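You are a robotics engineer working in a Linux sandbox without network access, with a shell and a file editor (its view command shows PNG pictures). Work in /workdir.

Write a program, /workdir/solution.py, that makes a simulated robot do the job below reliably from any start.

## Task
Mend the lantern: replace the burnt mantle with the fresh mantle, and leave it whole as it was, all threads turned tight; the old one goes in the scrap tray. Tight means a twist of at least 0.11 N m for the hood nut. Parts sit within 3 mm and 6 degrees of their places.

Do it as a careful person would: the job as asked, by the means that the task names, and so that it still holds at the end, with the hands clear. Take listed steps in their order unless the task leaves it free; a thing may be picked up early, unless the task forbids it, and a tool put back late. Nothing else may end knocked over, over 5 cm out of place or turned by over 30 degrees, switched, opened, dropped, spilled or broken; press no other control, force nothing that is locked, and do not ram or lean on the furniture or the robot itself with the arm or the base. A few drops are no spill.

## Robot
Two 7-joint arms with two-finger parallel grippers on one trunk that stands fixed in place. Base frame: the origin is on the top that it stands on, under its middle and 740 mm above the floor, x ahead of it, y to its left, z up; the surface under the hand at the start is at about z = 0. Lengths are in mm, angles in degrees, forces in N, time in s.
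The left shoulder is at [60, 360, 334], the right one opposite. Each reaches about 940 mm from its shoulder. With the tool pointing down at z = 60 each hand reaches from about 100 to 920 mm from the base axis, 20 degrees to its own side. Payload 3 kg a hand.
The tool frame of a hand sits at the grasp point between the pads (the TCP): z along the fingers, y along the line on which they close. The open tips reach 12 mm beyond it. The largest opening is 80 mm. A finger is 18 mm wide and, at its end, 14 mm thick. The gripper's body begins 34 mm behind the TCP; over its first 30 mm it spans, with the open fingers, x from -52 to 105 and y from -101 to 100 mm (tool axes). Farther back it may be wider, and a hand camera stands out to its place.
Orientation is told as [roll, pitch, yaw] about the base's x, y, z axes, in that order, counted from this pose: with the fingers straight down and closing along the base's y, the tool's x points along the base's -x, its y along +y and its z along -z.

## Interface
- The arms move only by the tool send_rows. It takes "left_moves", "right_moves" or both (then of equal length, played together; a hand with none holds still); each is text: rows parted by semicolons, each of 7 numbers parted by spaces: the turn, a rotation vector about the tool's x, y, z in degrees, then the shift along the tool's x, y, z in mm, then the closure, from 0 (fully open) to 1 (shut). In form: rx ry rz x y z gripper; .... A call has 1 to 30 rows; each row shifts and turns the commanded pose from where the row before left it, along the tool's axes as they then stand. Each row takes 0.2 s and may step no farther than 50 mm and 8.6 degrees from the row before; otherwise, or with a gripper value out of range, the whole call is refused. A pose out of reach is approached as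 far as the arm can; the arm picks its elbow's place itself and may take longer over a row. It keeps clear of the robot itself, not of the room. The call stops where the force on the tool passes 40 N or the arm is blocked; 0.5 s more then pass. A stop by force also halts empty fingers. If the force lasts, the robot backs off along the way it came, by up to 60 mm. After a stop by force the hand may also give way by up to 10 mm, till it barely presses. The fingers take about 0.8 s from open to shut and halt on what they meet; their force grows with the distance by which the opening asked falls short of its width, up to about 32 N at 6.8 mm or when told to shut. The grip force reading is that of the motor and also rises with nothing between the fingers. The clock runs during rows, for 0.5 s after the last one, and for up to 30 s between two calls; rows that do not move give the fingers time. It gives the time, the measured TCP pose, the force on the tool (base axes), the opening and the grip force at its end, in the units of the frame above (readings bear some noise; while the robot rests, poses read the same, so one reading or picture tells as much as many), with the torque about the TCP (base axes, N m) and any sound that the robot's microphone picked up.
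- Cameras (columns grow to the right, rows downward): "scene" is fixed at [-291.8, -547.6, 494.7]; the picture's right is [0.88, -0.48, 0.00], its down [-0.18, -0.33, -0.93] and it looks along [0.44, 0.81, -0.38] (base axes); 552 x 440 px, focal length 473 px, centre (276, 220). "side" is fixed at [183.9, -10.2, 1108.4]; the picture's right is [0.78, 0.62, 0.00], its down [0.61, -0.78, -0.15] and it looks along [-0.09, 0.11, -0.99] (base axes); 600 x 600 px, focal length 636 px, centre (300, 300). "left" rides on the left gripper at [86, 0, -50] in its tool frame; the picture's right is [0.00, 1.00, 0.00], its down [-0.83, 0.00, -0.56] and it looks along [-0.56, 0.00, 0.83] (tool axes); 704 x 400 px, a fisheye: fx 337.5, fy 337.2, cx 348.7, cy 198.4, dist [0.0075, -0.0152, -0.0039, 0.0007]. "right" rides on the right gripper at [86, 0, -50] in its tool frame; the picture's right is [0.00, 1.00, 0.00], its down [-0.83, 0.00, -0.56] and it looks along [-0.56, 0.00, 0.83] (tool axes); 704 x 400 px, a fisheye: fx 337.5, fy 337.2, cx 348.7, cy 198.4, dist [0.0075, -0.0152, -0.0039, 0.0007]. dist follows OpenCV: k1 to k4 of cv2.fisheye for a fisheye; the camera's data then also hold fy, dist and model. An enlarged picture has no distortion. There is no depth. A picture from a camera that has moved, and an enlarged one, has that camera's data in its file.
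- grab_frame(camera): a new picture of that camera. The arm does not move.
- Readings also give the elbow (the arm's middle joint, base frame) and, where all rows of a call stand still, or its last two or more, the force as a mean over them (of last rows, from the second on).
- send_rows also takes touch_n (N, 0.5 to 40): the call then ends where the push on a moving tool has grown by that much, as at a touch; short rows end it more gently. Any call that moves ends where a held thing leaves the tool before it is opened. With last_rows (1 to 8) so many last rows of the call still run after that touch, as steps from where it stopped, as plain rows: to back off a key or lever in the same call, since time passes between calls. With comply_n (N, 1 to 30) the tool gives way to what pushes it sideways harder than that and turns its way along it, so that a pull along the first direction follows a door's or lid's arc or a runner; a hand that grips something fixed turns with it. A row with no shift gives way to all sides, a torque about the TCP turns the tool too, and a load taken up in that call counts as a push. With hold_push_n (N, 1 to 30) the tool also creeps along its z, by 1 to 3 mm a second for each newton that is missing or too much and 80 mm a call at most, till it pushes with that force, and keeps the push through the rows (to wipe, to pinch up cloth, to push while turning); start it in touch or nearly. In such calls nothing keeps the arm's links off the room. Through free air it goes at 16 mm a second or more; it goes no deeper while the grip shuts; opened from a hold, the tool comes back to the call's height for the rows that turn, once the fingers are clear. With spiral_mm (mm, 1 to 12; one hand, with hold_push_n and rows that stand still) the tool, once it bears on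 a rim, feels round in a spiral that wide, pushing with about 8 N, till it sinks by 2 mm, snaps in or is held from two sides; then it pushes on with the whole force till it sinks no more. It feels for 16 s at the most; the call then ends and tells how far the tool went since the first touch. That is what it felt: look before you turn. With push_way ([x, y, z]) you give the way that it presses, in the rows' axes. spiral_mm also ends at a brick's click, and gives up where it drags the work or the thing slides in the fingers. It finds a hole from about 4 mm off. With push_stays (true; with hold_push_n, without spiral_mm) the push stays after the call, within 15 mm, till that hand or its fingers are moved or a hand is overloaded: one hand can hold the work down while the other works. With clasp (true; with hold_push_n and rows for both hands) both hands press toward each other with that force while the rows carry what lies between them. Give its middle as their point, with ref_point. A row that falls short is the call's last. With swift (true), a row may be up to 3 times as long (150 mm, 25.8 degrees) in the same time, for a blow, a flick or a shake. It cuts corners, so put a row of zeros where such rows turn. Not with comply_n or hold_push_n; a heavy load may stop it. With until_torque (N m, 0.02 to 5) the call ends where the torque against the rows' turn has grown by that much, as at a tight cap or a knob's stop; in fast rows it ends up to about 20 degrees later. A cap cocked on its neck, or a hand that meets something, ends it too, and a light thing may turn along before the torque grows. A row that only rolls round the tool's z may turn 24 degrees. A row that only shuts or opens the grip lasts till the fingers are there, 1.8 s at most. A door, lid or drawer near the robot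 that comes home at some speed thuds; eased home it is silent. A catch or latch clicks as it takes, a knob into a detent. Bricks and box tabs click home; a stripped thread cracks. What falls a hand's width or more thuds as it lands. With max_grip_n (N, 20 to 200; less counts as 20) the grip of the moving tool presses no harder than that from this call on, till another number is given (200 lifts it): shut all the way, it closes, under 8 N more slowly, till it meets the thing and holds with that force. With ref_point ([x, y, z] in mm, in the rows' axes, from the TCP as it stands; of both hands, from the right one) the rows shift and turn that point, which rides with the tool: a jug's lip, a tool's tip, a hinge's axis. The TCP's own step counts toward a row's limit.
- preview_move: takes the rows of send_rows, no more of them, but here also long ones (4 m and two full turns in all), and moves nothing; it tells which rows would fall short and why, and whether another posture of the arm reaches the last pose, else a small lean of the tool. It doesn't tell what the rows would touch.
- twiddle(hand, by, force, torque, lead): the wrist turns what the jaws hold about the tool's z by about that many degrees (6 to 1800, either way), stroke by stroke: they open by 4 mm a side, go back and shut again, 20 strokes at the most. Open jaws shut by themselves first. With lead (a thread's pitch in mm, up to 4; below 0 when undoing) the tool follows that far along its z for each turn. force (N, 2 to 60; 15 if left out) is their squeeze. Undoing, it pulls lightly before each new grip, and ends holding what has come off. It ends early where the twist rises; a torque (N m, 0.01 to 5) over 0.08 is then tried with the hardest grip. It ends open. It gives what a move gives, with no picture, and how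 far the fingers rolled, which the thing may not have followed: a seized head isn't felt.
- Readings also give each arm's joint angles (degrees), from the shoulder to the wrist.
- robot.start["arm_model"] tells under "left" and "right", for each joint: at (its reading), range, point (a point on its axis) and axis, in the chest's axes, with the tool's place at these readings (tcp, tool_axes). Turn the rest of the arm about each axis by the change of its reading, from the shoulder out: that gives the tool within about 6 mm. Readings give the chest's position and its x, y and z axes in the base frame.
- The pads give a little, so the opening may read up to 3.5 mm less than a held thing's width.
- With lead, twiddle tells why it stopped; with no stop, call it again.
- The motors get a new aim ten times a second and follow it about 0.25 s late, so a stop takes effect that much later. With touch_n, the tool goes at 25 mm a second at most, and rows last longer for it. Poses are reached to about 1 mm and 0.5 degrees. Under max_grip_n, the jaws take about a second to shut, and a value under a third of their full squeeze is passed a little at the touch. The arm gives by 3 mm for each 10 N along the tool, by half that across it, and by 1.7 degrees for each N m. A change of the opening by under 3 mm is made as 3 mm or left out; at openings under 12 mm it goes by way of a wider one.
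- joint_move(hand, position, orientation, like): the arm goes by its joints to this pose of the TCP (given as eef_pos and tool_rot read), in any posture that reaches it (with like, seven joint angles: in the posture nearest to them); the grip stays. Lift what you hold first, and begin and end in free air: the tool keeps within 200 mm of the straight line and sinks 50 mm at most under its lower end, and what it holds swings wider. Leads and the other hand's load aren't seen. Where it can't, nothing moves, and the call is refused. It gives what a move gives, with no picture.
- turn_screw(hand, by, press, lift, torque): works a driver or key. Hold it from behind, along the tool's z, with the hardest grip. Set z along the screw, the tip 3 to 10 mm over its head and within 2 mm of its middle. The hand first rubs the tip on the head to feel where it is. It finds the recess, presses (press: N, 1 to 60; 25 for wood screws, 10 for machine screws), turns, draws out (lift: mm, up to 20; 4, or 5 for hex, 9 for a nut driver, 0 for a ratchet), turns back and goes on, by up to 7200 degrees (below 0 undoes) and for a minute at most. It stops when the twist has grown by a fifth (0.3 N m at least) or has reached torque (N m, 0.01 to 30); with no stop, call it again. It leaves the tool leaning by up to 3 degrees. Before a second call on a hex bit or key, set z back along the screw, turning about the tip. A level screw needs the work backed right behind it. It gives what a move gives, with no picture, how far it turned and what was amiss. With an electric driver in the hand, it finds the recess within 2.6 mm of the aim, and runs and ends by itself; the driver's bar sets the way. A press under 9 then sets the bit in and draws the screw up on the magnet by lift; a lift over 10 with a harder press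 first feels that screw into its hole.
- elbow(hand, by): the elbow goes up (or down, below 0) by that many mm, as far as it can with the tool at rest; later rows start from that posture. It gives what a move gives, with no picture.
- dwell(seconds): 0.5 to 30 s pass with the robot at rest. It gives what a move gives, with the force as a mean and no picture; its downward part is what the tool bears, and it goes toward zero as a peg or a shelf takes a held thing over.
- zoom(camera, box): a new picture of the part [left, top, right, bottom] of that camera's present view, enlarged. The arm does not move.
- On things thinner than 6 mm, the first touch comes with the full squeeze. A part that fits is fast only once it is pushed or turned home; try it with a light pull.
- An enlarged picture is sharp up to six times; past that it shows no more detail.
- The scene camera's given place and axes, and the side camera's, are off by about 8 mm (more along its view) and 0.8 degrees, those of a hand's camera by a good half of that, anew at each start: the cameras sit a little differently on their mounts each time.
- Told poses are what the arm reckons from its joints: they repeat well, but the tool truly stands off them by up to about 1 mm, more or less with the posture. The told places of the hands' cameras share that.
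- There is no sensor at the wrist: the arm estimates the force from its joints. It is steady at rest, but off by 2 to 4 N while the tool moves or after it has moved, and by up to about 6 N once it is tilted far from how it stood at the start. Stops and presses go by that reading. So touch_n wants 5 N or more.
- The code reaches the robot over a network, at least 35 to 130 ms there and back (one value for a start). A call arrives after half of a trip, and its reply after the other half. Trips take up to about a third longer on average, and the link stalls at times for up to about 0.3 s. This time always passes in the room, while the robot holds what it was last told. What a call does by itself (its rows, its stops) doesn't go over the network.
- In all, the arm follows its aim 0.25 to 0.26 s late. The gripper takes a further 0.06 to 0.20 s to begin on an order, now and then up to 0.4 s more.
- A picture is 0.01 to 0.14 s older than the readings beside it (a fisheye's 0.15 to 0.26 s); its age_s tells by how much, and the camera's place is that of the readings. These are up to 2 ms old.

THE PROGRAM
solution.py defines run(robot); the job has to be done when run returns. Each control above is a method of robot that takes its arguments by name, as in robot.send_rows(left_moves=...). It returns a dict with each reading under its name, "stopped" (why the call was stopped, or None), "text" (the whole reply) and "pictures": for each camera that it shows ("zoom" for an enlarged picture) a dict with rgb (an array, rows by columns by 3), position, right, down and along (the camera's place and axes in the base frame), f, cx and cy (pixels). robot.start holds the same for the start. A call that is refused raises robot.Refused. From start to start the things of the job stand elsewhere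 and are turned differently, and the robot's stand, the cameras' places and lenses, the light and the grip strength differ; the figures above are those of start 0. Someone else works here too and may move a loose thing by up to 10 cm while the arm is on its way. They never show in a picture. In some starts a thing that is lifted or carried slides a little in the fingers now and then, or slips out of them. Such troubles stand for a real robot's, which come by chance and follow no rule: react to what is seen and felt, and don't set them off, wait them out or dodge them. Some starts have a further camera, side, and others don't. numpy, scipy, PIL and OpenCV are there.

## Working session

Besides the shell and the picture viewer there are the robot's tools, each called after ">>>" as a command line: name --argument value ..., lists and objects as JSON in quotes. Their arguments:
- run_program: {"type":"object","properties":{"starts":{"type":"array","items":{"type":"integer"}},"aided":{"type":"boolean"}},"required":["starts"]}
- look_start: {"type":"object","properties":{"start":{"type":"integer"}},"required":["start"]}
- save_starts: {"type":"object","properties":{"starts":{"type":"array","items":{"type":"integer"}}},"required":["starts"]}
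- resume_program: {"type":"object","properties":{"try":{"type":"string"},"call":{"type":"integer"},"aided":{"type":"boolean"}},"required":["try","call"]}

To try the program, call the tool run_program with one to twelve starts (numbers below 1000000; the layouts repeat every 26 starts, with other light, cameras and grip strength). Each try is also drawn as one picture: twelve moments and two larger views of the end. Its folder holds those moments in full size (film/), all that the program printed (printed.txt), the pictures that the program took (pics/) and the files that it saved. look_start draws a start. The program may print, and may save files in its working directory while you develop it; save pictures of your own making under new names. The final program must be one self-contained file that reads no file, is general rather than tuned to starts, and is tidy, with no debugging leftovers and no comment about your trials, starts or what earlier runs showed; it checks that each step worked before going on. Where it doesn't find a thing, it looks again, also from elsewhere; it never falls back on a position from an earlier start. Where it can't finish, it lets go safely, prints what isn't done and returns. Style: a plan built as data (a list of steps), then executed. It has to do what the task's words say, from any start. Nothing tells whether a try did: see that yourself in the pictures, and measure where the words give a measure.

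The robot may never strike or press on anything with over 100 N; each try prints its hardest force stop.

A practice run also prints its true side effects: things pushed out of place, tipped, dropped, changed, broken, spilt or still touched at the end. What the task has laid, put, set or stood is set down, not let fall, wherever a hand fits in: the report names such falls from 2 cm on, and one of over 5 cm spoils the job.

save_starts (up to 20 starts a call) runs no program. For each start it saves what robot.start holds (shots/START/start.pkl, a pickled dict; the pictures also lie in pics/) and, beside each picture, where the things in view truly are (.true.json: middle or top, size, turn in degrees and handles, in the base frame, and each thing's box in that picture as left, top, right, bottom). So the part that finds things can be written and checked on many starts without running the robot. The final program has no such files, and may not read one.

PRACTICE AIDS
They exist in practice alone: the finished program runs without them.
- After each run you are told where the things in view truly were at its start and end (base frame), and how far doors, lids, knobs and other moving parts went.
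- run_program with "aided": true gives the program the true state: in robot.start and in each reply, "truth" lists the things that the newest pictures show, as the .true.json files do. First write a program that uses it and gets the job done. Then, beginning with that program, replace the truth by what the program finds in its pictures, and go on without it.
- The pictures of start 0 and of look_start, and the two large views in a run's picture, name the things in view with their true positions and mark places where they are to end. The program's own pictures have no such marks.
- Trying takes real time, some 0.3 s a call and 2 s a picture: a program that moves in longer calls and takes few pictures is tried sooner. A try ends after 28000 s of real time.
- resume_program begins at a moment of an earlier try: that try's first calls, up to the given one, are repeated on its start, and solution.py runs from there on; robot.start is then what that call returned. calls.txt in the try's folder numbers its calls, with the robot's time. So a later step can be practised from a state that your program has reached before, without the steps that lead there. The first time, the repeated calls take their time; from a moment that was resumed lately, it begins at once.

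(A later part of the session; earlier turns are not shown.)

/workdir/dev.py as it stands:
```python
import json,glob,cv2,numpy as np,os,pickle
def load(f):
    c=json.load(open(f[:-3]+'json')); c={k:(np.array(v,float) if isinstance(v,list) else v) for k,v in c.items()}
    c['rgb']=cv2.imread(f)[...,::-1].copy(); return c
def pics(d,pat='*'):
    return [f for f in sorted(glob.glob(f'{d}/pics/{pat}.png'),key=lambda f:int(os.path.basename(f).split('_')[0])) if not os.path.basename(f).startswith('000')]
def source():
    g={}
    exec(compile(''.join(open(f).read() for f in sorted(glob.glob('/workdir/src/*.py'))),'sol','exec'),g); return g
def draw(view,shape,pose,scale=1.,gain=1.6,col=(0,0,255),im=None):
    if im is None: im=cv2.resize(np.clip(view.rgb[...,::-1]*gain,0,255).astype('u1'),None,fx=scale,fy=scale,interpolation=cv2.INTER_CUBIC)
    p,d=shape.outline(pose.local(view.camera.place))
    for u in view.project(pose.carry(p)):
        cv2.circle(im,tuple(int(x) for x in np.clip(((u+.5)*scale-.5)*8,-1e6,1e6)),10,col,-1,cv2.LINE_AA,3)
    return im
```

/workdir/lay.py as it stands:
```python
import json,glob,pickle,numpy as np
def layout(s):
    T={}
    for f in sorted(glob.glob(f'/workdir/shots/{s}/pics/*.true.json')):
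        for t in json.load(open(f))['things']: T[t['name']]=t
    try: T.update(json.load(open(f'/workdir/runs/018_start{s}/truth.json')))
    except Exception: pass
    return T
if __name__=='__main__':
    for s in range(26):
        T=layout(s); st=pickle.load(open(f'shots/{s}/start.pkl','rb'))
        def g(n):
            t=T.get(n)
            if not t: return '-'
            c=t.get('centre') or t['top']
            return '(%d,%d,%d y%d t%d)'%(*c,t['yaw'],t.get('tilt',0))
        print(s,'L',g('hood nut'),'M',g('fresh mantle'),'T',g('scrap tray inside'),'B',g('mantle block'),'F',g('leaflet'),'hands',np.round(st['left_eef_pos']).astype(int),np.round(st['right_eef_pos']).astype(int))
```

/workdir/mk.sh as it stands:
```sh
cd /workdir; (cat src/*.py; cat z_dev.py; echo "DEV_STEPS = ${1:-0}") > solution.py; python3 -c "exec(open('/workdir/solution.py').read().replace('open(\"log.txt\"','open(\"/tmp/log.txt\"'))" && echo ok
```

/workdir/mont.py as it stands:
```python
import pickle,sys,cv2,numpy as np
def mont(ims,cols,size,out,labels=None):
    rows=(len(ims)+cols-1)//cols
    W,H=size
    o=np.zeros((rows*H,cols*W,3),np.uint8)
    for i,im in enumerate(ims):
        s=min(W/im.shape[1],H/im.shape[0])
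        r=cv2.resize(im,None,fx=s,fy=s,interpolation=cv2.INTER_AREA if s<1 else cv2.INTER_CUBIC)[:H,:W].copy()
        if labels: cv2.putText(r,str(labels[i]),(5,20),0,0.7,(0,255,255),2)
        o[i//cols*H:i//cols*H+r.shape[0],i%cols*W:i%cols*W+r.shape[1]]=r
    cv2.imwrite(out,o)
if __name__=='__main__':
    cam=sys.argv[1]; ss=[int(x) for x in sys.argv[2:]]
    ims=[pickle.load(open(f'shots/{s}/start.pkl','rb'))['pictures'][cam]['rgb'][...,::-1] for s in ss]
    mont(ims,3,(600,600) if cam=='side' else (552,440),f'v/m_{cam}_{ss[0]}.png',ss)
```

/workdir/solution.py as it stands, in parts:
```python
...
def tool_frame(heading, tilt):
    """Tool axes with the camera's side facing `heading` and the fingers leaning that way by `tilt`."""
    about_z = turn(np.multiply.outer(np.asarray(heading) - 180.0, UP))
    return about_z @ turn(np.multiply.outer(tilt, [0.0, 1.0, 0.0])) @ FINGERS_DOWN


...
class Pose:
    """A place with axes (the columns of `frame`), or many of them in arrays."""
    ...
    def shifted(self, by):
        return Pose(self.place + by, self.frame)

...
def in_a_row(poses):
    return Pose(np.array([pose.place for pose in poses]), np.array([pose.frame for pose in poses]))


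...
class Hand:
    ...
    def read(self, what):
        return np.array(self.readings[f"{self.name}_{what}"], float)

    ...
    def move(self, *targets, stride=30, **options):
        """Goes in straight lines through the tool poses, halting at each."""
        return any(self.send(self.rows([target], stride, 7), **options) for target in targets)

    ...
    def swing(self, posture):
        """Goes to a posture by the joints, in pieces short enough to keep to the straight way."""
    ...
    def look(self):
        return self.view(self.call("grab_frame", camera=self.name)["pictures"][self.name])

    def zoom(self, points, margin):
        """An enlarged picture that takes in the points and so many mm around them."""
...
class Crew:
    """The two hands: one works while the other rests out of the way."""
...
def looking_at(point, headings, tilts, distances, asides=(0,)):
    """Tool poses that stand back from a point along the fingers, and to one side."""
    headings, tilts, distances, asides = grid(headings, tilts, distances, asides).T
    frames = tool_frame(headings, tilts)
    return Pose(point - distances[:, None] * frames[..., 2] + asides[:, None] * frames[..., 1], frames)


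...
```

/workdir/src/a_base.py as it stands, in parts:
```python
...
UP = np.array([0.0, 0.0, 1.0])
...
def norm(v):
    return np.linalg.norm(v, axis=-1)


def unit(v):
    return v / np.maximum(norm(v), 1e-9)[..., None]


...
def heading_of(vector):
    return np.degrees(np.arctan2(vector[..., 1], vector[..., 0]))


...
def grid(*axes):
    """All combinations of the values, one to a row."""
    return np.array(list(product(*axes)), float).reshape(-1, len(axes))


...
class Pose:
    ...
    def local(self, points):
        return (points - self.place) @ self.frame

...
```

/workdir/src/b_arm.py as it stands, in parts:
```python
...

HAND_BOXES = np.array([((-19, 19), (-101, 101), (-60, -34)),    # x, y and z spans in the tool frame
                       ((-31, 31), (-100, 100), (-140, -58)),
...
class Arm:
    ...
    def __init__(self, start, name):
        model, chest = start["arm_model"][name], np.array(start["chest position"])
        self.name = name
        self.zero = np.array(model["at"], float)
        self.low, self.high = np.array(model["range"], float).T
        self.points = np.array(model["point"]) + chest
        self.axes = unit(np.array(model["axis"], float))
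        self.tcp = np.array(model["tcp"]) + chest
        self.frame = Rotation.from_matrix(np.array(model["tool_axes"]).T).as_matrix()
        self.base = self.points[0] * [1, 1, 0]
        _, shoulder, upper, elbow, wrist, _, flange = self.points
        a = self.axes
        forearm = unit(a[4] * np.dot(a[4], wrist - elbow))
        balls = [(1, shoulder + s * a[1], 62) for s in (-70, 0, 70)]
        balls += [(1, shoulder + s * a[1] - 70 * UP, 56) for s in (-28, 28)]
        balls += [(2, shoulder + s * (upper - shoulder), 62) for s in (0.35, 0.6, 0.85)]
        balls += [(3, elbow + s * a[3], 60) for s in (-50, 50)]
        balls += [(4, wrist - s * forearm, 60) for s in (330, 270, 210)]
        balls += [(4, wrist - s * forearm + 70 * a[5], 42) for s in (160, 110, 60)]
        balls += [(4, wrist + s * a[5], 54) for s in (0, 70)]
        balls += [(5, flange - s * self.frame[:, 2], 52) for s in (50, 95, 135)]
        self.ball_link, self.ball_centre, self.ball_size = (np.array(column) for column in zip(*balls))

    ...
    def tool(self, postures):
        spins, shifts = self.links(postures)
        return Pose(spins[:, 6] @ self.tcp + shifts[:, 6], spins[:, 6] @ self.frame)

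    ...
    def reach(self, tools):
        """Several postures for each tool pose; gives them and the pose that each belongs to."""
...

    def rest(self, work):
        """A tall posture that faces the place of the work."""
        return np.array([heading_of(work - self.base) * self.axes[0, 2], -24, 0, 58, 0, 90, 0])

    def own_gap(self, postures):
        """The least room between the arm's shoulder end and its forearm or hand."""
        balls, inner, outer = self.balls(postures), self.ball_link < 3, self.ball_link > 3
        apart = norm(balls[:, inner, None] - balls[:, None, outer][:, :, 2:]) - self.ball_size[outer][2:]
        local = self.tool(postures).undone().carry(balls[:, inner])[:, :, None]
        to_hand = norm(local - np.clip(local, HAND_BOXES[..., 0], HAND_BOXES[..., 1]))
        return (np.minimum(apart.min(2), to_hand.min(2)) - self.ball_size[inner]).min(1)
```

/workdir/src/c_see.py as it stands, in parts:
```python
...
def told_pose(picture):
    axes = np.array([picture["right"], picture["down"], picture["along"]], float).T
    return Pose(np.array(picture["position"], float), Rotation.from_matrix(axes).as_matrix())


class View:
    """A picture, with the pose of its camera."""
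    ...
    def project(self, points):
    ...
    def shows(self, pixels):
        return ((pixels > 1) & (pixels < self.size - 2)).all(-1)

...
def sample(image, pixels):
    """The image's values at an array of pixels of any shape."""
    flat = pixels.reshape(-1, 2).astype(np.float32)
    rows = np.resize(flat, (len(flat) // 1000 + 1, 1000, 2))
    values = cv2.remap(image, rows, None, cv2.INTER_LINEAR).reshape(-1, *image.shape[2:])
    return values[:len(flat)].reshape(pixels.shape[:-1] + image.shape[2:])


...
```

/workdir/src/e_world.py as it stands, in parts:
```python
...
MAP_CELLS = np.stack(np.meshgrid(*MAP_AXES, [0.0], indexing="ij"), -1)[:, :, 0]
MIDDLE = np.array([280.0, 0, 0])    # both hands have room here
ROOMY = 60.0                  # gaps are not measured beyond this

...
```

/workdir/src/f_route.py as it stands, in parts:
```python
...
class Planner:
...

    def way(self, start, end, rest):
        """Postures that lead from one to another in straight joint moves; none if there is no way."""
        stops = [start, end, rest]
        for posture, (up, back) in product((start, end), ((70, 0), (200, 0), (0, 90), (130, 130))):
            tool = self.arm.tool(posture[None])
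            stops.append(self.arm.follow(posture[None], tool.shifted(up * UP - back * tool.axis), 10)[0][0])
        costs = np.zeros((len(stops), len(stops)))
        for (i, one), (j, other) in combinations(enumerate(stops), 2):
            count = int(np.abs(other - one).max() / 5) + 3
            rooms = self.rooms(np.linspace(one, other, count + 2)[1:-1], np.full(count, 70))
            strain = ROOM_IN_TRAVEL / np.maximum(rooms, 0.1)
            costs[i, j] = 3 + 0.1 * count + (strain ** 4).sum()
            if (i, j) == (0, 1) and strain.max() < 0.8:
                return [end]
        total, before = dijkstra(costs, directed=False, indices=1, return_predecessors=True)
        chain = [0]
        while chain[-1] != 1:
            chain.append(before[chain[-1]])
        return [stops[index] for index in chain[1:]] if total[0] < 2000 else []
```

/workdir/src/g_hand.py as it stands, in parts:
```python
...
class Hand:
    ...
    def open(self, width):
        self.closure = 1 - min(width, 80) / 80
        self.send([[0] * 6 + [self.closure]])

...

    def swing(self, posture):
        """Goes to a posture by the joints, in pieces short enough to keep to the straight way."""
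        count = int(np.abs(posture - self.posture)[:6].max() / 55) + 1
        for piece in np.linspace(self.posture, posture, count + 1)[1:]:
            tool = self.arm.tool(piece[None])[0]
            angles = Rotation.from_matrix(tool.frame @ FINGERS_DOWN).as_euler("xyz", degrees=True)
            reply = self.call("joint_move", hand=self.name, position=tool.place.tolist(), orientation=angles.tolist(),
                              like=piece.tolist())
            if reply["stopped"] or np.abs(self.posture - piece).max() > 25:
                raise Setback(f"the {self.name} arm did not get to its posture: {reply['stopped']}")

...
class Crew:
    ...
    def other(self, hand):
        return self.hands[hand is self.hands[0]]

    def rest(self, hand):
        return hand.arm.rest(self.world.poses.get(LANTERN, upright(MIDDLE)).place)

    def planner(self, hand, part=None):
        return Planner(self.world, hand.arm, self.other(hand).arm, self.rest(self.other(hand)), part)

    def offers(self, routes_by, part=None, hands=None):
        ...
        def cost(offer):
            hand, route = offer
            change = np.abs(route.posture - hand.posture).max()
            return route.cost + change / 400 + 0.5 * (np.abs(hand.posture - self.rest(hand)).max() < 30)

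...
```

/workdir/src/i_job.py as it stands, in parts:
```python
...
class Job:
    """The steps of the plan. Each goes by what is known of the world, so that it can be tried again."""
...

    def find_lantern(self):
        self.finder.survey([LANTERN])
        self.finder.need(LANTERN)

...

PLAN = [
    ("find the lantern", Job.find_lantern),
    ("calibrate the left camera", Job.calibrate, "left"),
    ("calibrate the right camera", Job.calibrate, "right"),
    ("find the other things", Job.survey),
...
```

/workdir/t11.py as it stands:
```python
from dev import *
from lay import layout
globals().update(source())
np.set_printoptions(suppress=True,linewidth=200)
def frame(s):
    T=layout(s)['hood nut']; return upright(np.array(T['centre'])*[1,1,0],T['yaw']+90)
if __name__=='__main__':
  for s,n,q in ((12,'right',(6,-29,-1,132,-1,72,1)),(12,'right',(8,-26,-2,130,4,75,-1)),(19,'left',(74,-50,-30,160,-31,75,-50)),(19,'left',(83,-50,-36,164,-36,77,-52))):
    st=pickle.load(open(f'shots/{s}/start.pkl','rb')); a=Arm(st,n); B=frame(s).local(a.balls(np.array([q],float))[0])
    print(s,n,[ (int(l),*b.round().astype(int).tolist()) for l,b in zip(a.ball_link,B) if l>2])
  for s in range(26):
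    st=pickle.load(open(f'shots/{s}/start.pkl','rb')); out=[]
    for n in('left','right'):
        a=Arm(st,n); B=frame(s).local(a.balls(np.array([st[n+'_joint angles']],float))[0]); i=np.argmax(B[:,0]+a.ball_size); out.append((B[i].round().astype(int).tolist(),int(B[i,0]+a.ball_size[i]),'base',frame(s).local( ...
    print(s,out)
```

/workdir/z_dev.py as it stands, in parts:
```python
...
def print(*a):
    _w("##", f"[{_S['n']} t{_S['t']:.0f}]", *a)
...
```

```bash
cd /workdir; cat > t12.py <<'E'
from t11 import *
from mont import mont
P=pics('runs/021_start20'); F=frame(20); ims=[]; pts=[]
ys=np.arange(-700,700,3.); zs=np.arange(1150,0,-3.)
for a,b in zip(P[::2],P[1::2]):
    A,B=[View(p,told_pose(p)) for p in (load(a),load(b))]
    print(a,F.local(A.camera.place).round(),A.camera.frame[:,2].round(2),(B.camera.place-A.camera.place).round())
    # plane sweep over depth along rays of A
    u,v=np.meshgrid(np.arange(704),np.arange(400)); pic=A.picture
    xy=np.dstack([(u-pic['cx'])/pic['f'],(v-pic['cy'])/pic['fy']]); r=norm(xy); th=r.copy()
    for _ in range(5): th=r/np.polyval([*pic['dist'][::-1],1],th**2)
    rays=np.dstack([xy/np.maximum(r,1e-9)[...,None]*np.sin(th)[...,None],np.cos(th)])@A.camera.frame.T
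    ga=np.log(A.rgb.mean(2)+5); gb=np.log(B.rgb.mean(2)+5); inv=np.linspace(1/1500,1/150,110); C=[]
    for i in inv:
        w=sample(gb,B.project(A.camera.place+rays/i)); C.append(cv2.GaussianBlur(np.minimum(np.abs(w-ga),.3),(0,0),3.5))
    C=np.array(C); d=1/inv[C.argmin(0)]; conf=(C.min(0)<0.45*np.median(C,0))&(v<280)&(r<.95)
    X=F.local(A.camera.place+rays*d[...,None]); green=(A.rgb[...,1]>1.25*A.rgb[...,2])
    pts.append(X[conf&green])
    col=cv2.applyColorMap(np.clip((X[...,0]-300)/400*255,0,255).astype('u1'),cv2.COLORMAP_JET); col[~conf]=0
    ims+= [np.clip(A.rgb[...,::-1]*1.6,0,255).astype('u1'),col]
mont(ims,4,(480,273),'v/a.png')
X=np.concatenate(pts); X=X[(X[:,0]<520)&(X[:,0]>200)]
cells,cnt=np.unique((X//[20,50,50]).astype(int),axis=0,return_counts=True); cells=cells[cnt>40]
for z in range(22,2,-1):
    print('%4d'%(z*50),' '.join('%3s'%(min([c[0]*20 for c in cells if c[1]==y and c[2]==z],default='.')) for y in range(12,-13,-1)))
print('    ',' '.join('%3d'%(y*5) for y in range(12,-13,-1)))
E
python3 t12.py
```

```text
runs/021_start20/pics/006_left.png [-31. 280. 476.] [1.   0.   0.01] [ 0. 14.  0.]
runs/021_start20/pics/011_left.png [-31. 480. 756.] [ 1. -0.  0.] [ 0. 15. -0.]
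runs/021_start20/pics/017_left.png [-31. 281. 756.] [ 1. -0.  0.] [ 0. 14.  1.]
runs/021_start20/pics/026_right.png [ -30. -181.  757.] [1.   0.   0.01] [ 0. 15. -0.]
runs/021_start20/pics/032_right.png [-30.  19. 757.] [ 1.   -0.    0.01] [-0. 15. -0.]
1100   .   .   .   .   .   .   .   .   .   .   .   .   .   .   .   .   .   .   .   .   .   .   .   .   .
1050   .   .   .   .   .   .   .   .   .   .   .   .   .   .   .   .   .   .   .   .   .   .   .   .   .
1000   .   .   .   .   .   .   .   .   .   .   .   .   .   .   .   .   .   .   .   .   .   .   .   .   .
 950   .   .   .   .   .   .   .   .   .   .   .   .   .   .   .   .   .   .   .   .   .   .   .   .   .
 900   .   .   .   .   .   .   .   .   .   .   .   .   .   .   .   .   .   .   .   .   .   .   .   .   .
 850   .   .   .   .   .   .   .   .   .   .   .   .   .   . 500   .   . 460 480   .   .   . 480 480   .
 800   .   .   .   .   .   .   .   .   .   .   .   . 500 440   .   .   .   .   .   .   .   . 500   .   .
 750   .   .   .   .   .   .   .   .   .   .   . 400 420   . 400   .   . 480 360 500   .   .   .   .   .
 700   .   .   .   .   .   .   .   .   .   . 480 440 440 440 480 500 420 480 360 380 420 480   .   .   .
 650   .   .   .   .   .   .   .   .   .   .   .   .   .   .   . 480   . 480   .   .   . 320   .   .   .
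 600   .   .   .   .   .   .   .   .   . 480   .   .   .   . 440 480   .   . 460   .   . 380   .   .   .
 550   .   .   .   .   .   . 440   .   .   .   . 380 400 420   . 480   . 480   .   .   .   .   .   .   .
 500   .   .   .   .   . 380   .   .   .   .   . 480 340 360 440 440 460 480   .   .   .   .   .   .   .
 450   .   .   .   .   . 480   .   .   .   .   . 480   . 360   .   .   .   .   .   .   .   .   .   .   .
 400 500   .   . 460 440   .   . 480 480   .   . 460 440   .   .   .   .   .   .   .   .   .   .   .   .
 350   . 480 500   .   .   .   .   .   .   .   .   .   .   .   .   .   .   .   .   .   .   . 500   .   .
 300   .   .   .   .   .   .   .   .   .   .   .   .   .   .   .   .   .   .   .   .   .   .   .   .   .
 250   .   .   .   .   .   .   .   .   .   .   .   .   .   .   .   .   .   .   .   .   .   .   .   .   .
 200   .   .   .   .   .   .   .   .   .   .   .   .   .   .   .   .   .   .   .   .   .   .   .   .   .
 150   .   .   .   .   .   .   .   .   .   .   .   .   .   .   .   .   .   .   .   .   .   .   .   .   .
      60  55  50  45  40  35  30  25  20  15  10   5   0  -5 -10 -15 -20 -25 -30 -35 -40 -45 -50 -55 -60
```

View /workdir/v/a.png

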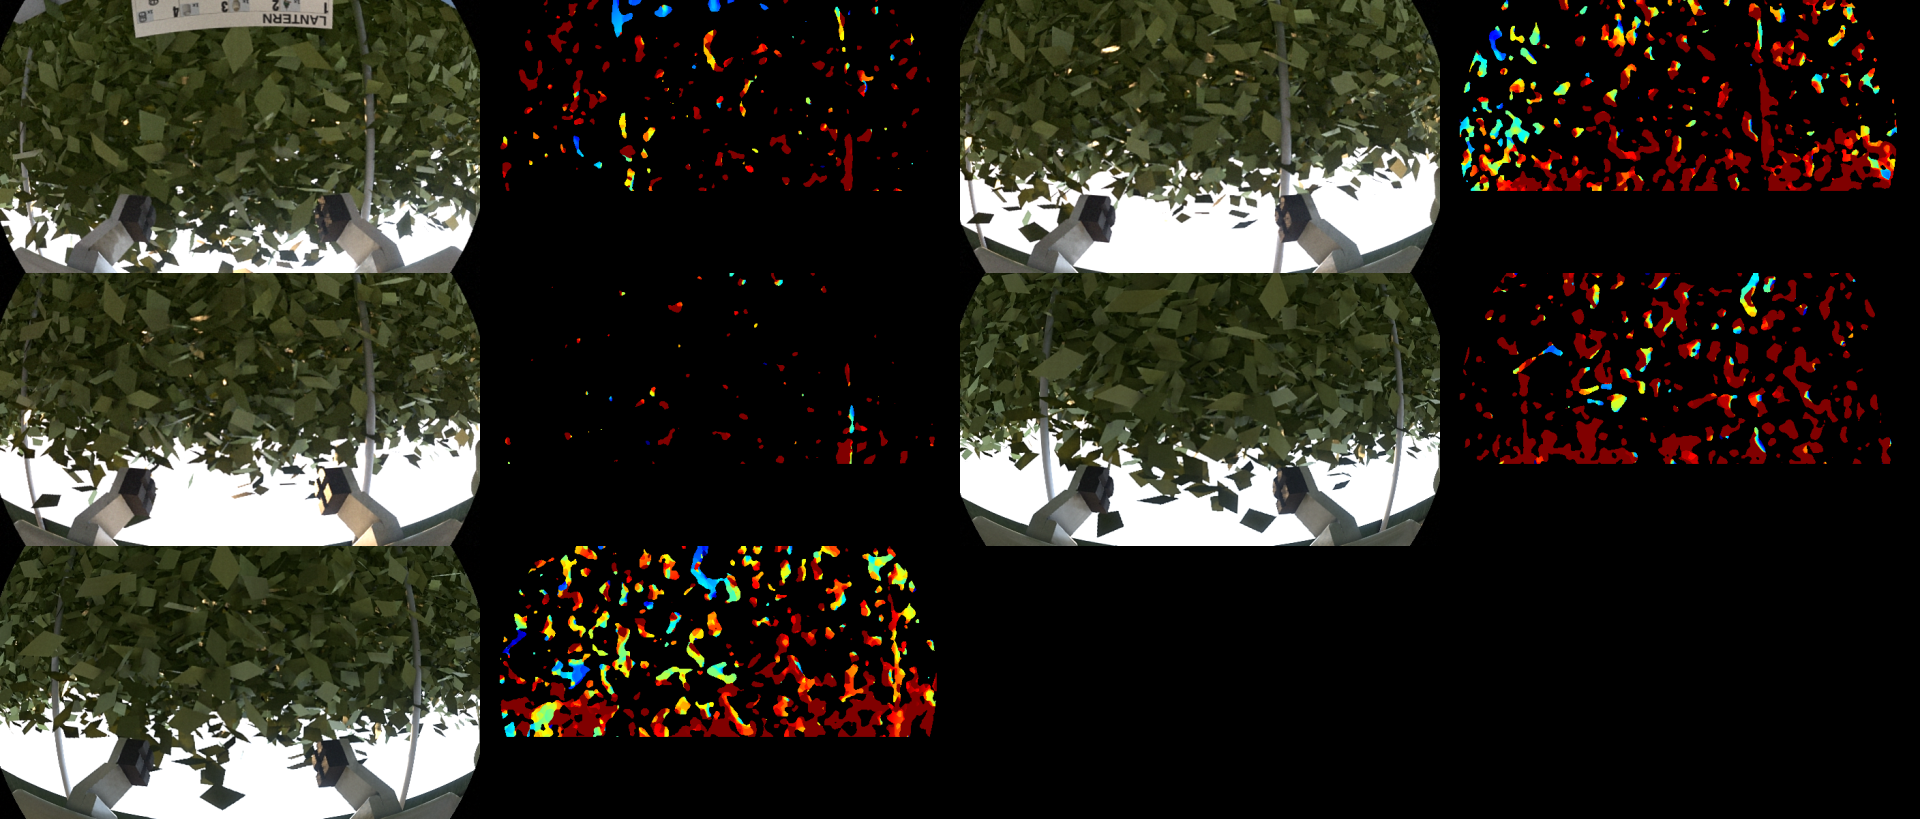

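```bash
cd /workdir; sed -i 's/-24, 0, 58, 0, 90, 0\]/-12, 0, 48, 0, 150, 0]/' src/b_arm.py; (cat src/*.py; cat <<'E'

def run(robot):
    crew=Crew(robot); L,R=crew.hands
    tr=robot.start['truth']; tr=tr if isinstance(tr,list) else tr['things']
    lan=np.array(next(t for t in tr if t['name']=='hood nut')['centre'])*[1,1,0]
    front={0:340,50:300,-50:370,150:320}[int(lan[1])]+lan[0]
    out=[]
    for hand in (L,R):
        hand.move(hand.tool.shifted(np.array([340-hand.tool.place[0],0,0.])))
    for hand in (L,R): hand.swing(hand.arm.rest(np.array([400.,hand.arm.base[1],0])))
    for hand,sign in ((L,1),(R,-1)):
        fr=tool_frame(90 if sign>0 else 270,0)
        q,_=hand.arm.reach(in_a_row([Pose(np.array([330.,sign*360,350]),fr)]))
        hand.swing(q[np.argmin(np.abs(q[:,2])+np.abs(q[:,6]))])
        ys=np.arange(0,601,100)*sign
        for z in (320,420,520,620,700):
            back=False
            for y in ys:
                try:
                    if back: hand.move(Pose(np.array([front-200,y,z]),fr),stride=25)
                    back=False
                    hand.move(Pose(np.array([front-101,y,z]),fr),stride=18)
                except Setback as e:
                    if 'reach' not in str(e): out.append(((hand.tool.place-lan+[101,0,87]).round().astype(int).tolist(),str(e)[38:70]))
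                    try: hand.move(hand.tool.shifted(np.array([-90.,0,0])))
                    except Setback: pass
                    back=True
            ys=ys[::-1]
        hand.move(Pose(np.array([300.,sign*360,600]),fr)); hand.swing(hand.arm.rest(np.array([400.,hand.arm.base[1],0])))
    print('front',front-lan[0],out)
E
) > solution.py
```

```text
(no output)
```

>>> run_program --starts '[12,13,15,21]' --aided true

```text
start 12: the program ran to its end; ended at 168 s after 88 calls; force stops 0; side effects: none; picture: runs/022_start12/film.png
truly, at the start (base frame, mm): fresh mantle middle [153.0, 254.0, 19.0], turned -5.0 degrees; lantern globe middle [140.0, 0.0, 157.0], turned -90.0 degrees; globe guard middle [140.0, 0.0, 158.0], turned -90.0 degrees; lantern hood middle [140.0, 0.0, 198.0], turned -90.0 degrees; hood nut middle [140.0, 0.0, 216.0], turned -90.0 degrees; burnt mantle middle [140.0, 0.0, 159.0], turned -90.0 degrees; scrap tray inside top [20.0, -195.0, 4.0], turned -110.0 degrees; leaflet middle [552.0, 199.0, 133.0], turned -91.0 degrees
truly, at the end (base frame, mm): fresh mantle middle [153.0, 254.0, 19.0], turned -5.0 degrees; lantern globe middle [140.0, 0.0, 157.0], turned -90.0 degrees; globe guard middle [140.0, 0.0, 158.0], turned -90.0 degrees; lantern hood middle [140.0, 0.0, 198.0], turned -90.0 degrees; hood nut middle [140.0, 0.0, 216.0], turned -90.0 degrees; burnt mantle middle [140.0, 0.0, 159.0], turned -90.0 degrees; scrap tray inside top [20.0, -195.0, 4.0], turned -110.0 degrees
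front 340.0 []

start 13: the program ran to its end; ended at 168 s after 88 calls; force stops 0; side effects: none; picture: runs/022_start13/film.png
truly, at the start (base frame, mm): fresh mantle middle [289.0, 180.0, 19.0], turned 94.0 degrees; lantern globe middle [190.0, 50.0, 157.0], turned -90.0 degrees; globe guard middle [190.0, 50.0, 158.0], turned -90.0 degrees; lantern hood middle [190.0, 50.0, 198.0], turned -90.0 degrees; hood nut middle [190.0, 50.0, 216.0], turned -90.0 degrees; burnt mantle middle [190.0, 50.0, 159.0], turned -90.0 degrees; scrap tray inside top [281.0, -178.0, 4.0], turned -106.0 degrees; leaflet middle [580.0, 280.0, 133.0], turned -96.0 degrees
truly, at the end (base frame, mm): fresh mantle middle [289.0, 180.0, 19.0], turned 94.0 degrees; lantern globe middle [190.0, 50.0, 157.0], turned -90.0 degrees; globe guard middle [190.0, 50.0, 158.0], turned -90.0 degrees; lantern hood middle [190.0, 50.0, 198.0], turned -90.0 degrees; hood nut middle [190.0, 50.0, 216.0], turned -90.0 degrees; burnt mantle middle [190.0, 50.0, 159.0], turned -90.0 degrees; scrap tray inside top [281.0, -178.0, 4.0], turned -106.0 degrees
front 300.0 []

start 15: the program ran to its end; ended at 173 s after 92 calls; force stops 0; side effects: none; picture: runs/022_start15/film.png
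truly, at the start (base frame, mm): fresh mantle middle [232.0, 66.0, 19.0], turned -45.0 degrees; lantern globe middle [190.0, -50.0, 157.0], turned -90.0 degrees; globe guard middle [190.0, -50.0, 158.0], turned -90.0 degrees; lantern hood middle [190.0, -50.0, 198.0], turned -90.0 degrees; hood nut middle [190.0, -50.0, 216.0], turned -90.0 degrees; burnt mantle middle [190.0, -50.0, 159.0], turned -90.0 degrees; scrap tray inside top [265.0, -231.0, 4.0], turned -99.0 degrees; leaflet middle [551.0, 234.0, 133.0], turned -82.0 degrees; scrap tray middle [265.0, -231.0, 15.0], turned -99.0 degrees
truly, at the end (base frame, mm): fresh mantle middle [232.0, 66.0, 19.0], turned -45.0 degrees; lantern globe middle [190.0, -50.0, 157.0], turned -90.0 degrees; globe guard middle [190.0, -50.0, 158.0], turned -90.0 degrees; lantern hood middle [190.0, -50.0, 198.0], turned -90.0 degrees; hood nut middle [190.0, -50.0, 216.0], turned -90.0 degrees; burnt mantle middle [190.0, -50.0, 159.0], turned -90.0 degrees; scrap tray inside top [265.0, -231.0, 4.0], turned -99.0 degrees
front 370.0 []

start 21: the program ran to its end; ended at 161 s after 88 calls; force stops 0; side effects: none; picture: runs/022_start21/film.png
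truly, at the start (base frame, mm): fresh mantle middle [230.0, 273.0, 19.0], turned -39.0 degrees; lantern globe middle [190.0, 150.0, 157.0], turned -90.0 degrees; globe guard middle [190.0, 150.0, 158.0], turned -90.0 degrees; lantern hood middle [190.0, 150.0, 198.0], turned -90.0 degrees; hood nut middle [190.0, 150.0, 216.0], turned -90.0 degrees; burnt mantle middle [190.0, 150.0, 159.0], turned -90.0 degrees; scrap tray inside top [161.0, -96.0, 4.0], turned -58.0 degrees; leaflet middle [467.0, 426.0, 133.0], turned -95.0 degrees
truly, at the end (base frame, mm): fresh mantle middle [230.0, 273.0, 19.0], turned -39.0 degrees; lantern globe middle [190.0, 150.0, 157.0], turned -90.0 degrees; globe guard middle [190.0, 150.0, 158.0], turned -90.0 degrees; lantern hood middle [190.0, 150.0, 198.0], turned -90.0 degrees; hood nut middle [190.0, 150.0, 216.0], turned -90.0 degrees; burnt mantle middle [190.0, 150.0, 159.0], turned -90.0 degrees; scrap tray inside top [161.0, -96.0, 4.0], turned -58.0 degrees
front 320.0 []
```

```bash
cd /workdir; (cat src/*.py; cat <<'E'

def run(robot):
    crew=Crew(robot); L,R=crew.hands
    L.move(L.tool.shifted(np.array([-200,0,0.])))
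    tools=looking_at(np.array((330,150,700.)),[-75],[115],[0]); q,_=L.arm.reach(tools); q=q[np.argmin(np.abs(q-L.posture).max(1))]
    try: L.swing(q)
    except Setback as e: print(e)
    fr=tool_frame(180,0); out=[]
    for i,(x,y) in enumerate(((475,-320),(450,-320),(425,-320),(400,-320),(475,-260),(475,-200),(475,-380),(475,-440))):
        R.move(Pose(np.array([x,y,400.]),fr))
        try: t=R.move(Pose(np.array([x,y,500.]),fr),stride=4,touch_n=8)
        except Setback as e: t=str(e)
        out.append((x,y,t,round(R.tool.place[2]),R.read('force').tolist(),R.read('moment').tolist()))
        if i==0: L.look(); L.zoom(np.array([[475,-320,700.]]),200)
        R.move(Pose(np.array([x,y,400.]),fr))
    for o in out: print(o)
E
) > solution.py
```

```text
(no output)
```

>>> run_program --starts '[12]' --aided true

```text
start 12: the program crashed; ended at 7 s after 4 calls; force stops 1, the hardest at 96 N; side effects: none; picture: runs/023_start12/film.png
truly, at the start (base frame, mm): fresh mantle middle [153.0, 254.0, 19.0], turned -5.0 degrees; lantern globe middle [140.0, 0.0, 157.0], turned -90.0 degrees; globe guard middle [140.0, 0.0, 158.0], turned -90.0 degrees; lantern hood middle [140.0, 0.0, 198.0], turned -90.0 degrees; hood nut middle [140.0, 0.0, 216.0], turned -90.0 degrees; burnt mantle middle [140.0, 0.0, 159.0], turned -90.0 degrees; scrap tray inside top [20.0, -195.0, 4.0], turned -110.0 degrees; leaflet middle [552.0, 199.0, 133.0], turned -91.0 degrees
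truly, at the end (base frame, mm): fresh mantle middle [153.0, 254.0, 19.0], turned -5.0 degrees; lantern globe middle [140.0, 0.0, 157.0], turned -90.0 degrees; globe guard middle [140.0, 0.0, 158.0], turned -90.0 degrees; lantern hood middle [140.0, 0.0, 198.0], turned -90.0 degrees; hood nut middle [140.0, 0.0, 216.0], turned -90.0 degrees; burnt mantle middle [140.0, 0.0, 159.0], turned -90.0 degrees; scrap tray inside top [20.0, -195.0, 4.0], turned -110.0 degrees
the left arm did not get to its posture: None
Traceback (most recent call last):
  File "solution.py", line 1551, in run
    R.move(Pose(np.array([x,y,400.]),fr))
    ~~~~~~^^^^^^^^^^^^^^^^^^^^^^^^^^^^^^^
  File "solution.py", line 893, in move
    return any(self.send(self.rows([target], stride, 7), **options) for target in targets)
  File "solution.py", line 893, in <genexpr>
    return any(self.send(self.rows([target], stride, 7), **options) for target in targets)
               ~~~~~~~~~^^^^^^^^^^^^^^^^^^^^^^^^^^^^^^^^^^^^^^^^^^^
  File "solution.py", line 888, in send
    raise Setback(f"the {self.name} arm stopped: {reply['stopped'] or 'out of reach'}")
<run_path>.Setback: the right arm stopped: stopped in row 2 (right hand): the force on the tool passed its limit at 96 N (the readings are from after the stop); the commanded pose is now the measured one
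```

```bash
cd /workdir; cat > t13.py <<'E'
from t11 import *
from mont import mont
C=grid(range(-1000,1001,10),range(-1000,1001,10),[0])
ims=[]; 
for s in (0,4,5,8,9,12,14,19,22,25):
    st=pickle.load(open(f'shots/{s}/start.pkl','rb')); F=frame(s)
    for c in('scene','left','right'):
        p=st['pictures'][c]; V=View(p,told_pose(p)); px=V.project(C); ok=V.shows(px)&(V.camera.local(C)[:,2]>50)
        im=(sample(V.rgb,px)*ok[:,None]).reshape(201,201,3)[::-1,::-1,::-1]*1.5
        im[(np.abs(F.local(C)[:,0]-480)<5).reshape(201,201)[::-1,::-1]]=(0,0,255)
        ims.append(np.clip(im,0,255).astype('u1'))
mont(ims,6,(300,300),'v/a.png',[s for s in (0,4,5,8,9,12,14,19,22,25) for _ in range(3)])
E
python3 t13.py
```

```text
(no output)
```

View /workdir/v/a.png

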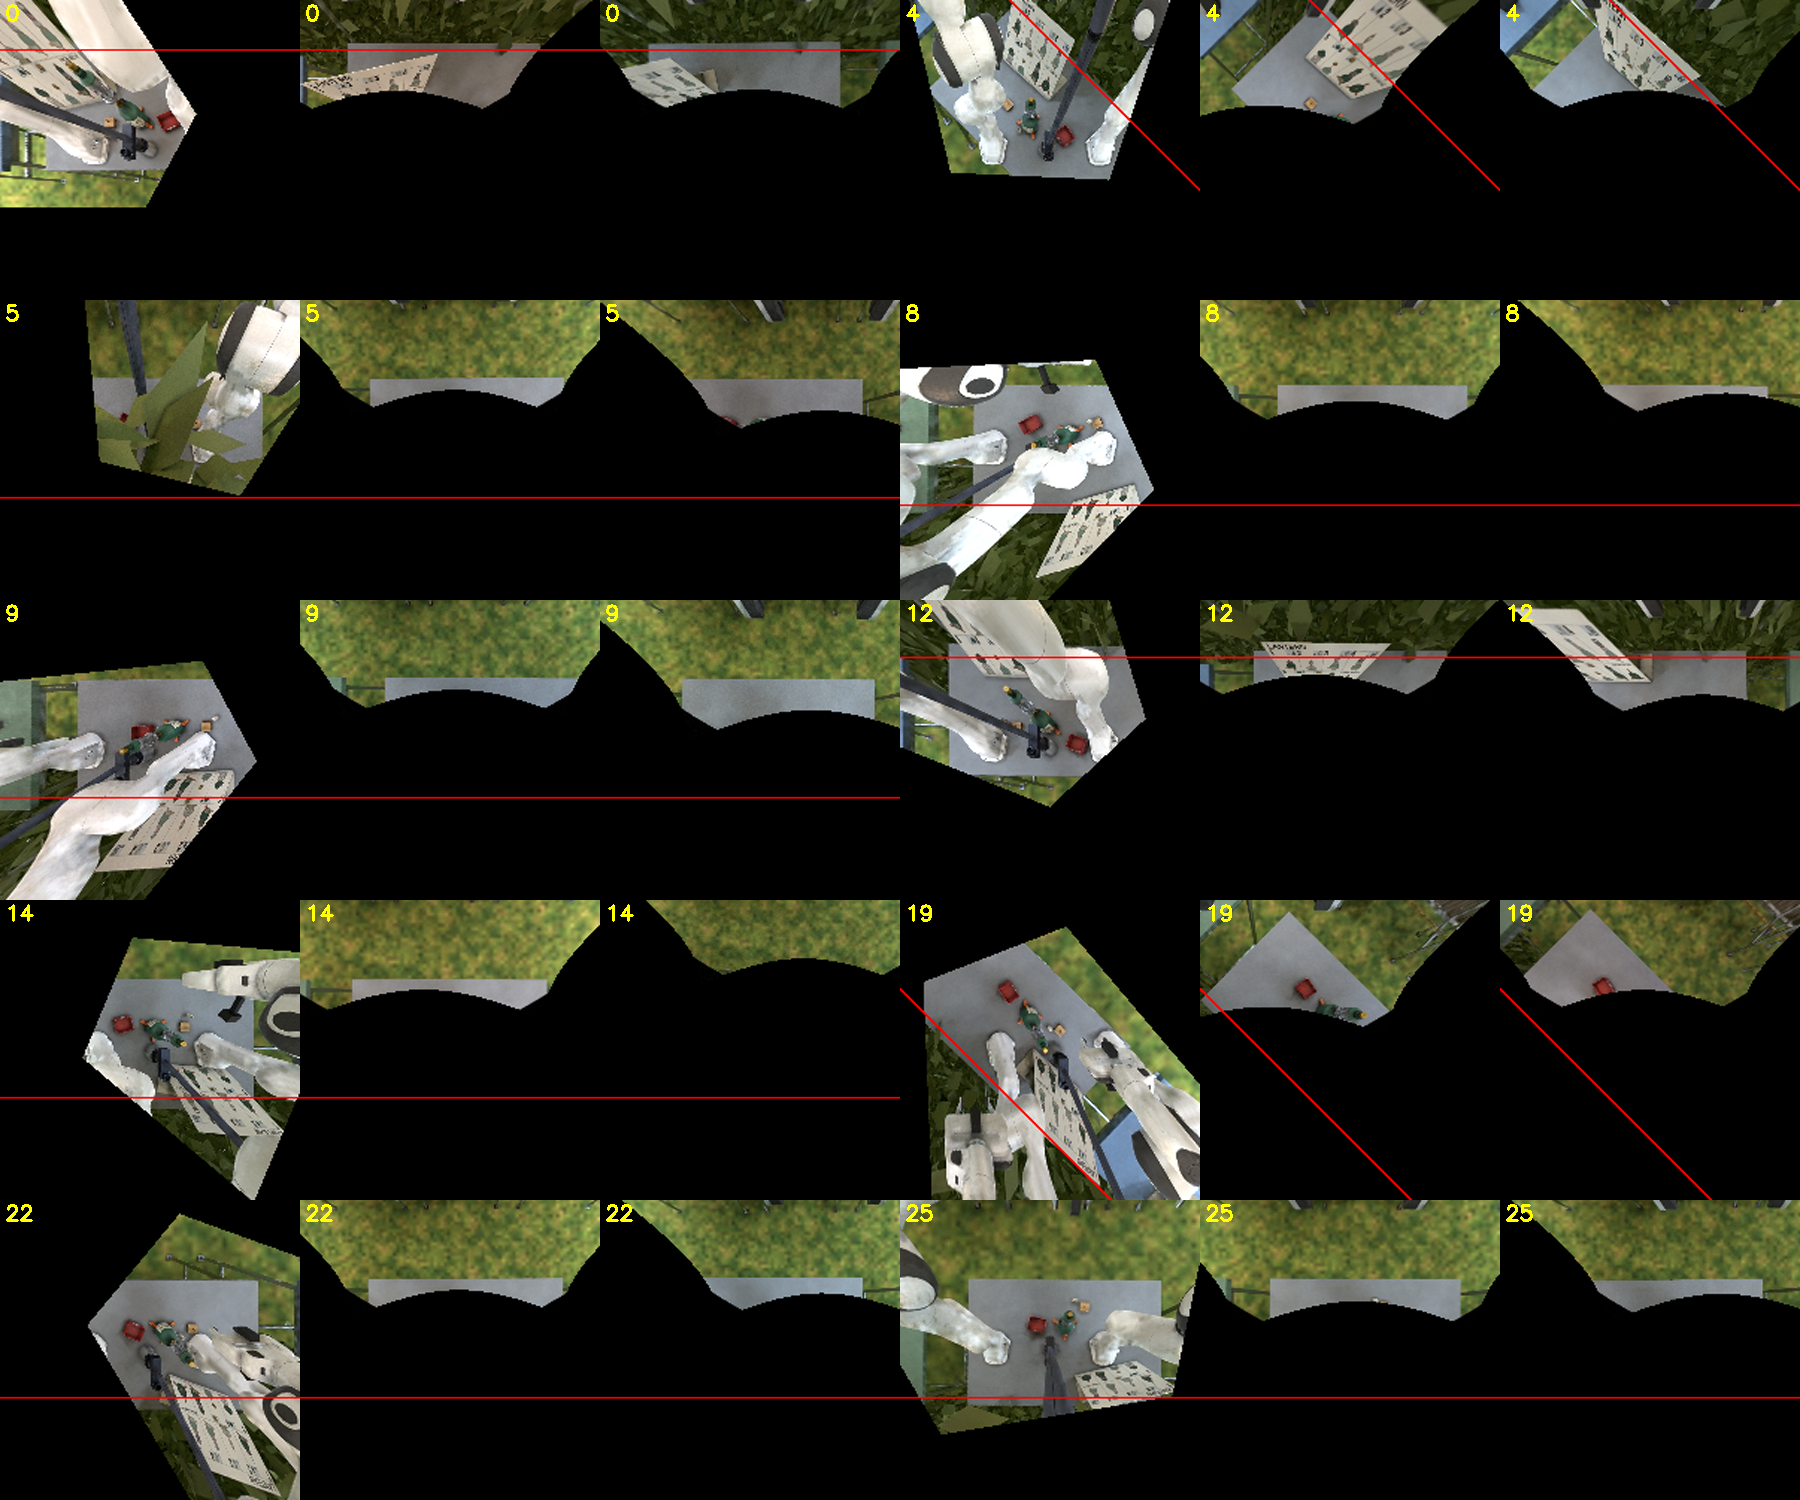

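```bash
cd /workdir; cat > sub.py <<'E'
def sub(f,a,b,n=1):
    f='/workdir/src/'+f if '/' not in f else f
    s=open(f).read(); assert s.count(a)==n,(f,a,s.count(a)); open(f,'w').write(s.replace(a,b))
def between(f,a,b,new):
    f='/workdir/src/'+f if '/' not in f else f
    s=open(f).read(); i=s.index(a); j=s.index(b,i) if b else len(s); open(f,'w').write(s[:i]+new+s[j:])
E
python3 - <<'E'
from sub import *
between('b_arm.py','\n\n    def rest(self','    def own_gap','')
sub('b_arm.py','''        self.base = self.points[0] * [1, 1, 0]
''','''        self.base = self.points[0] * [1, 1, 0]
        self.rest = np.array([heading_of(MIDDLE - self.base) * self.axes[0, 2], -12, 0, 48, 0, 150, 0])
''')
sub('b_arm.py','HAND_BOXES = np','MIDDLE = np.array([280.0, 0, 0])    # both hands have room here; at rest the arms stand tall and face it\nHAND_BOXES = np')
sub('e_world.py','MIDDLE = np.array([280.0, 0, 0])    # both hands have room here\n','')
between('g_hand.py','    def rest(self, hand)','    def planner','')
s=open('src/g_hand.py').read().replace('self.rest(self.other(hand))','self.other(hand).arm.rest').replace('self.rest(hand)','hand.arm.rest').replace(', posture, hand.arm.rest)',', posture)'); open('src/g_hand.py','w').write(s)
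sub('f_route.py','def way(self, start, end, rest):','def way(self, start, end):')
sub('f_route.py','stops = [start, end, rest]','stops = [start, end, self.arm.rest]')
sub('i_job.py','''    def find_lantern(self):''','''    def raise_arms(self):
        """Draws the hands in and then up to their rest, never farther out than they stand."""
        for hand in self.crew.hands:
            outward = (hand.tool.place - hand.arm.base) * [1, 1, 0]
            hand.move(hand.tool.shifted(min(0, 400 - norm(outward)) * unit(outward)))
        for hand in self.crew.hands:
            hand.move(hand.arm.tool(hand.arm.rest[None])[0].shifted(-60 * UP))
            hand.swing(hand.arm.rest)

    def find_hedge(self):
        for hand in self.crew.hands:
            for roll in (-95, 95, 0):
                hand.swing(np.r_[hand.arm.rest[:6], roll])
                hand.look()

    def find_lantern(self):''')
sub('i_job.py','''PLAN = [
''','''PLAN = [
    ("raise the arms", Job.raise_arms),
    ("find the hedge", Job.find_hedge),
''')
E
grep -n "rest" src/g_hand.py; ./mk.sh 2
```

```text
109:    """The two hands: one works while the other rests out of the way."""
120:        return Planner(self.world, hand.arm, self.other(hand).arm, self.other(hand).arm.rest, part)
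129:            return route.cost + change / 400 + 0.5 * (np.abs(hand.posture - hand.arm.rest).max() < 30)
142:        if np.abs(hand.posture - hand.arm.rest).max() > 6 and not self.travel(hand, hand.arm.rest):
143:            raise Setback(f"the {hand.name} arm finds no way to its rest")
ok
```

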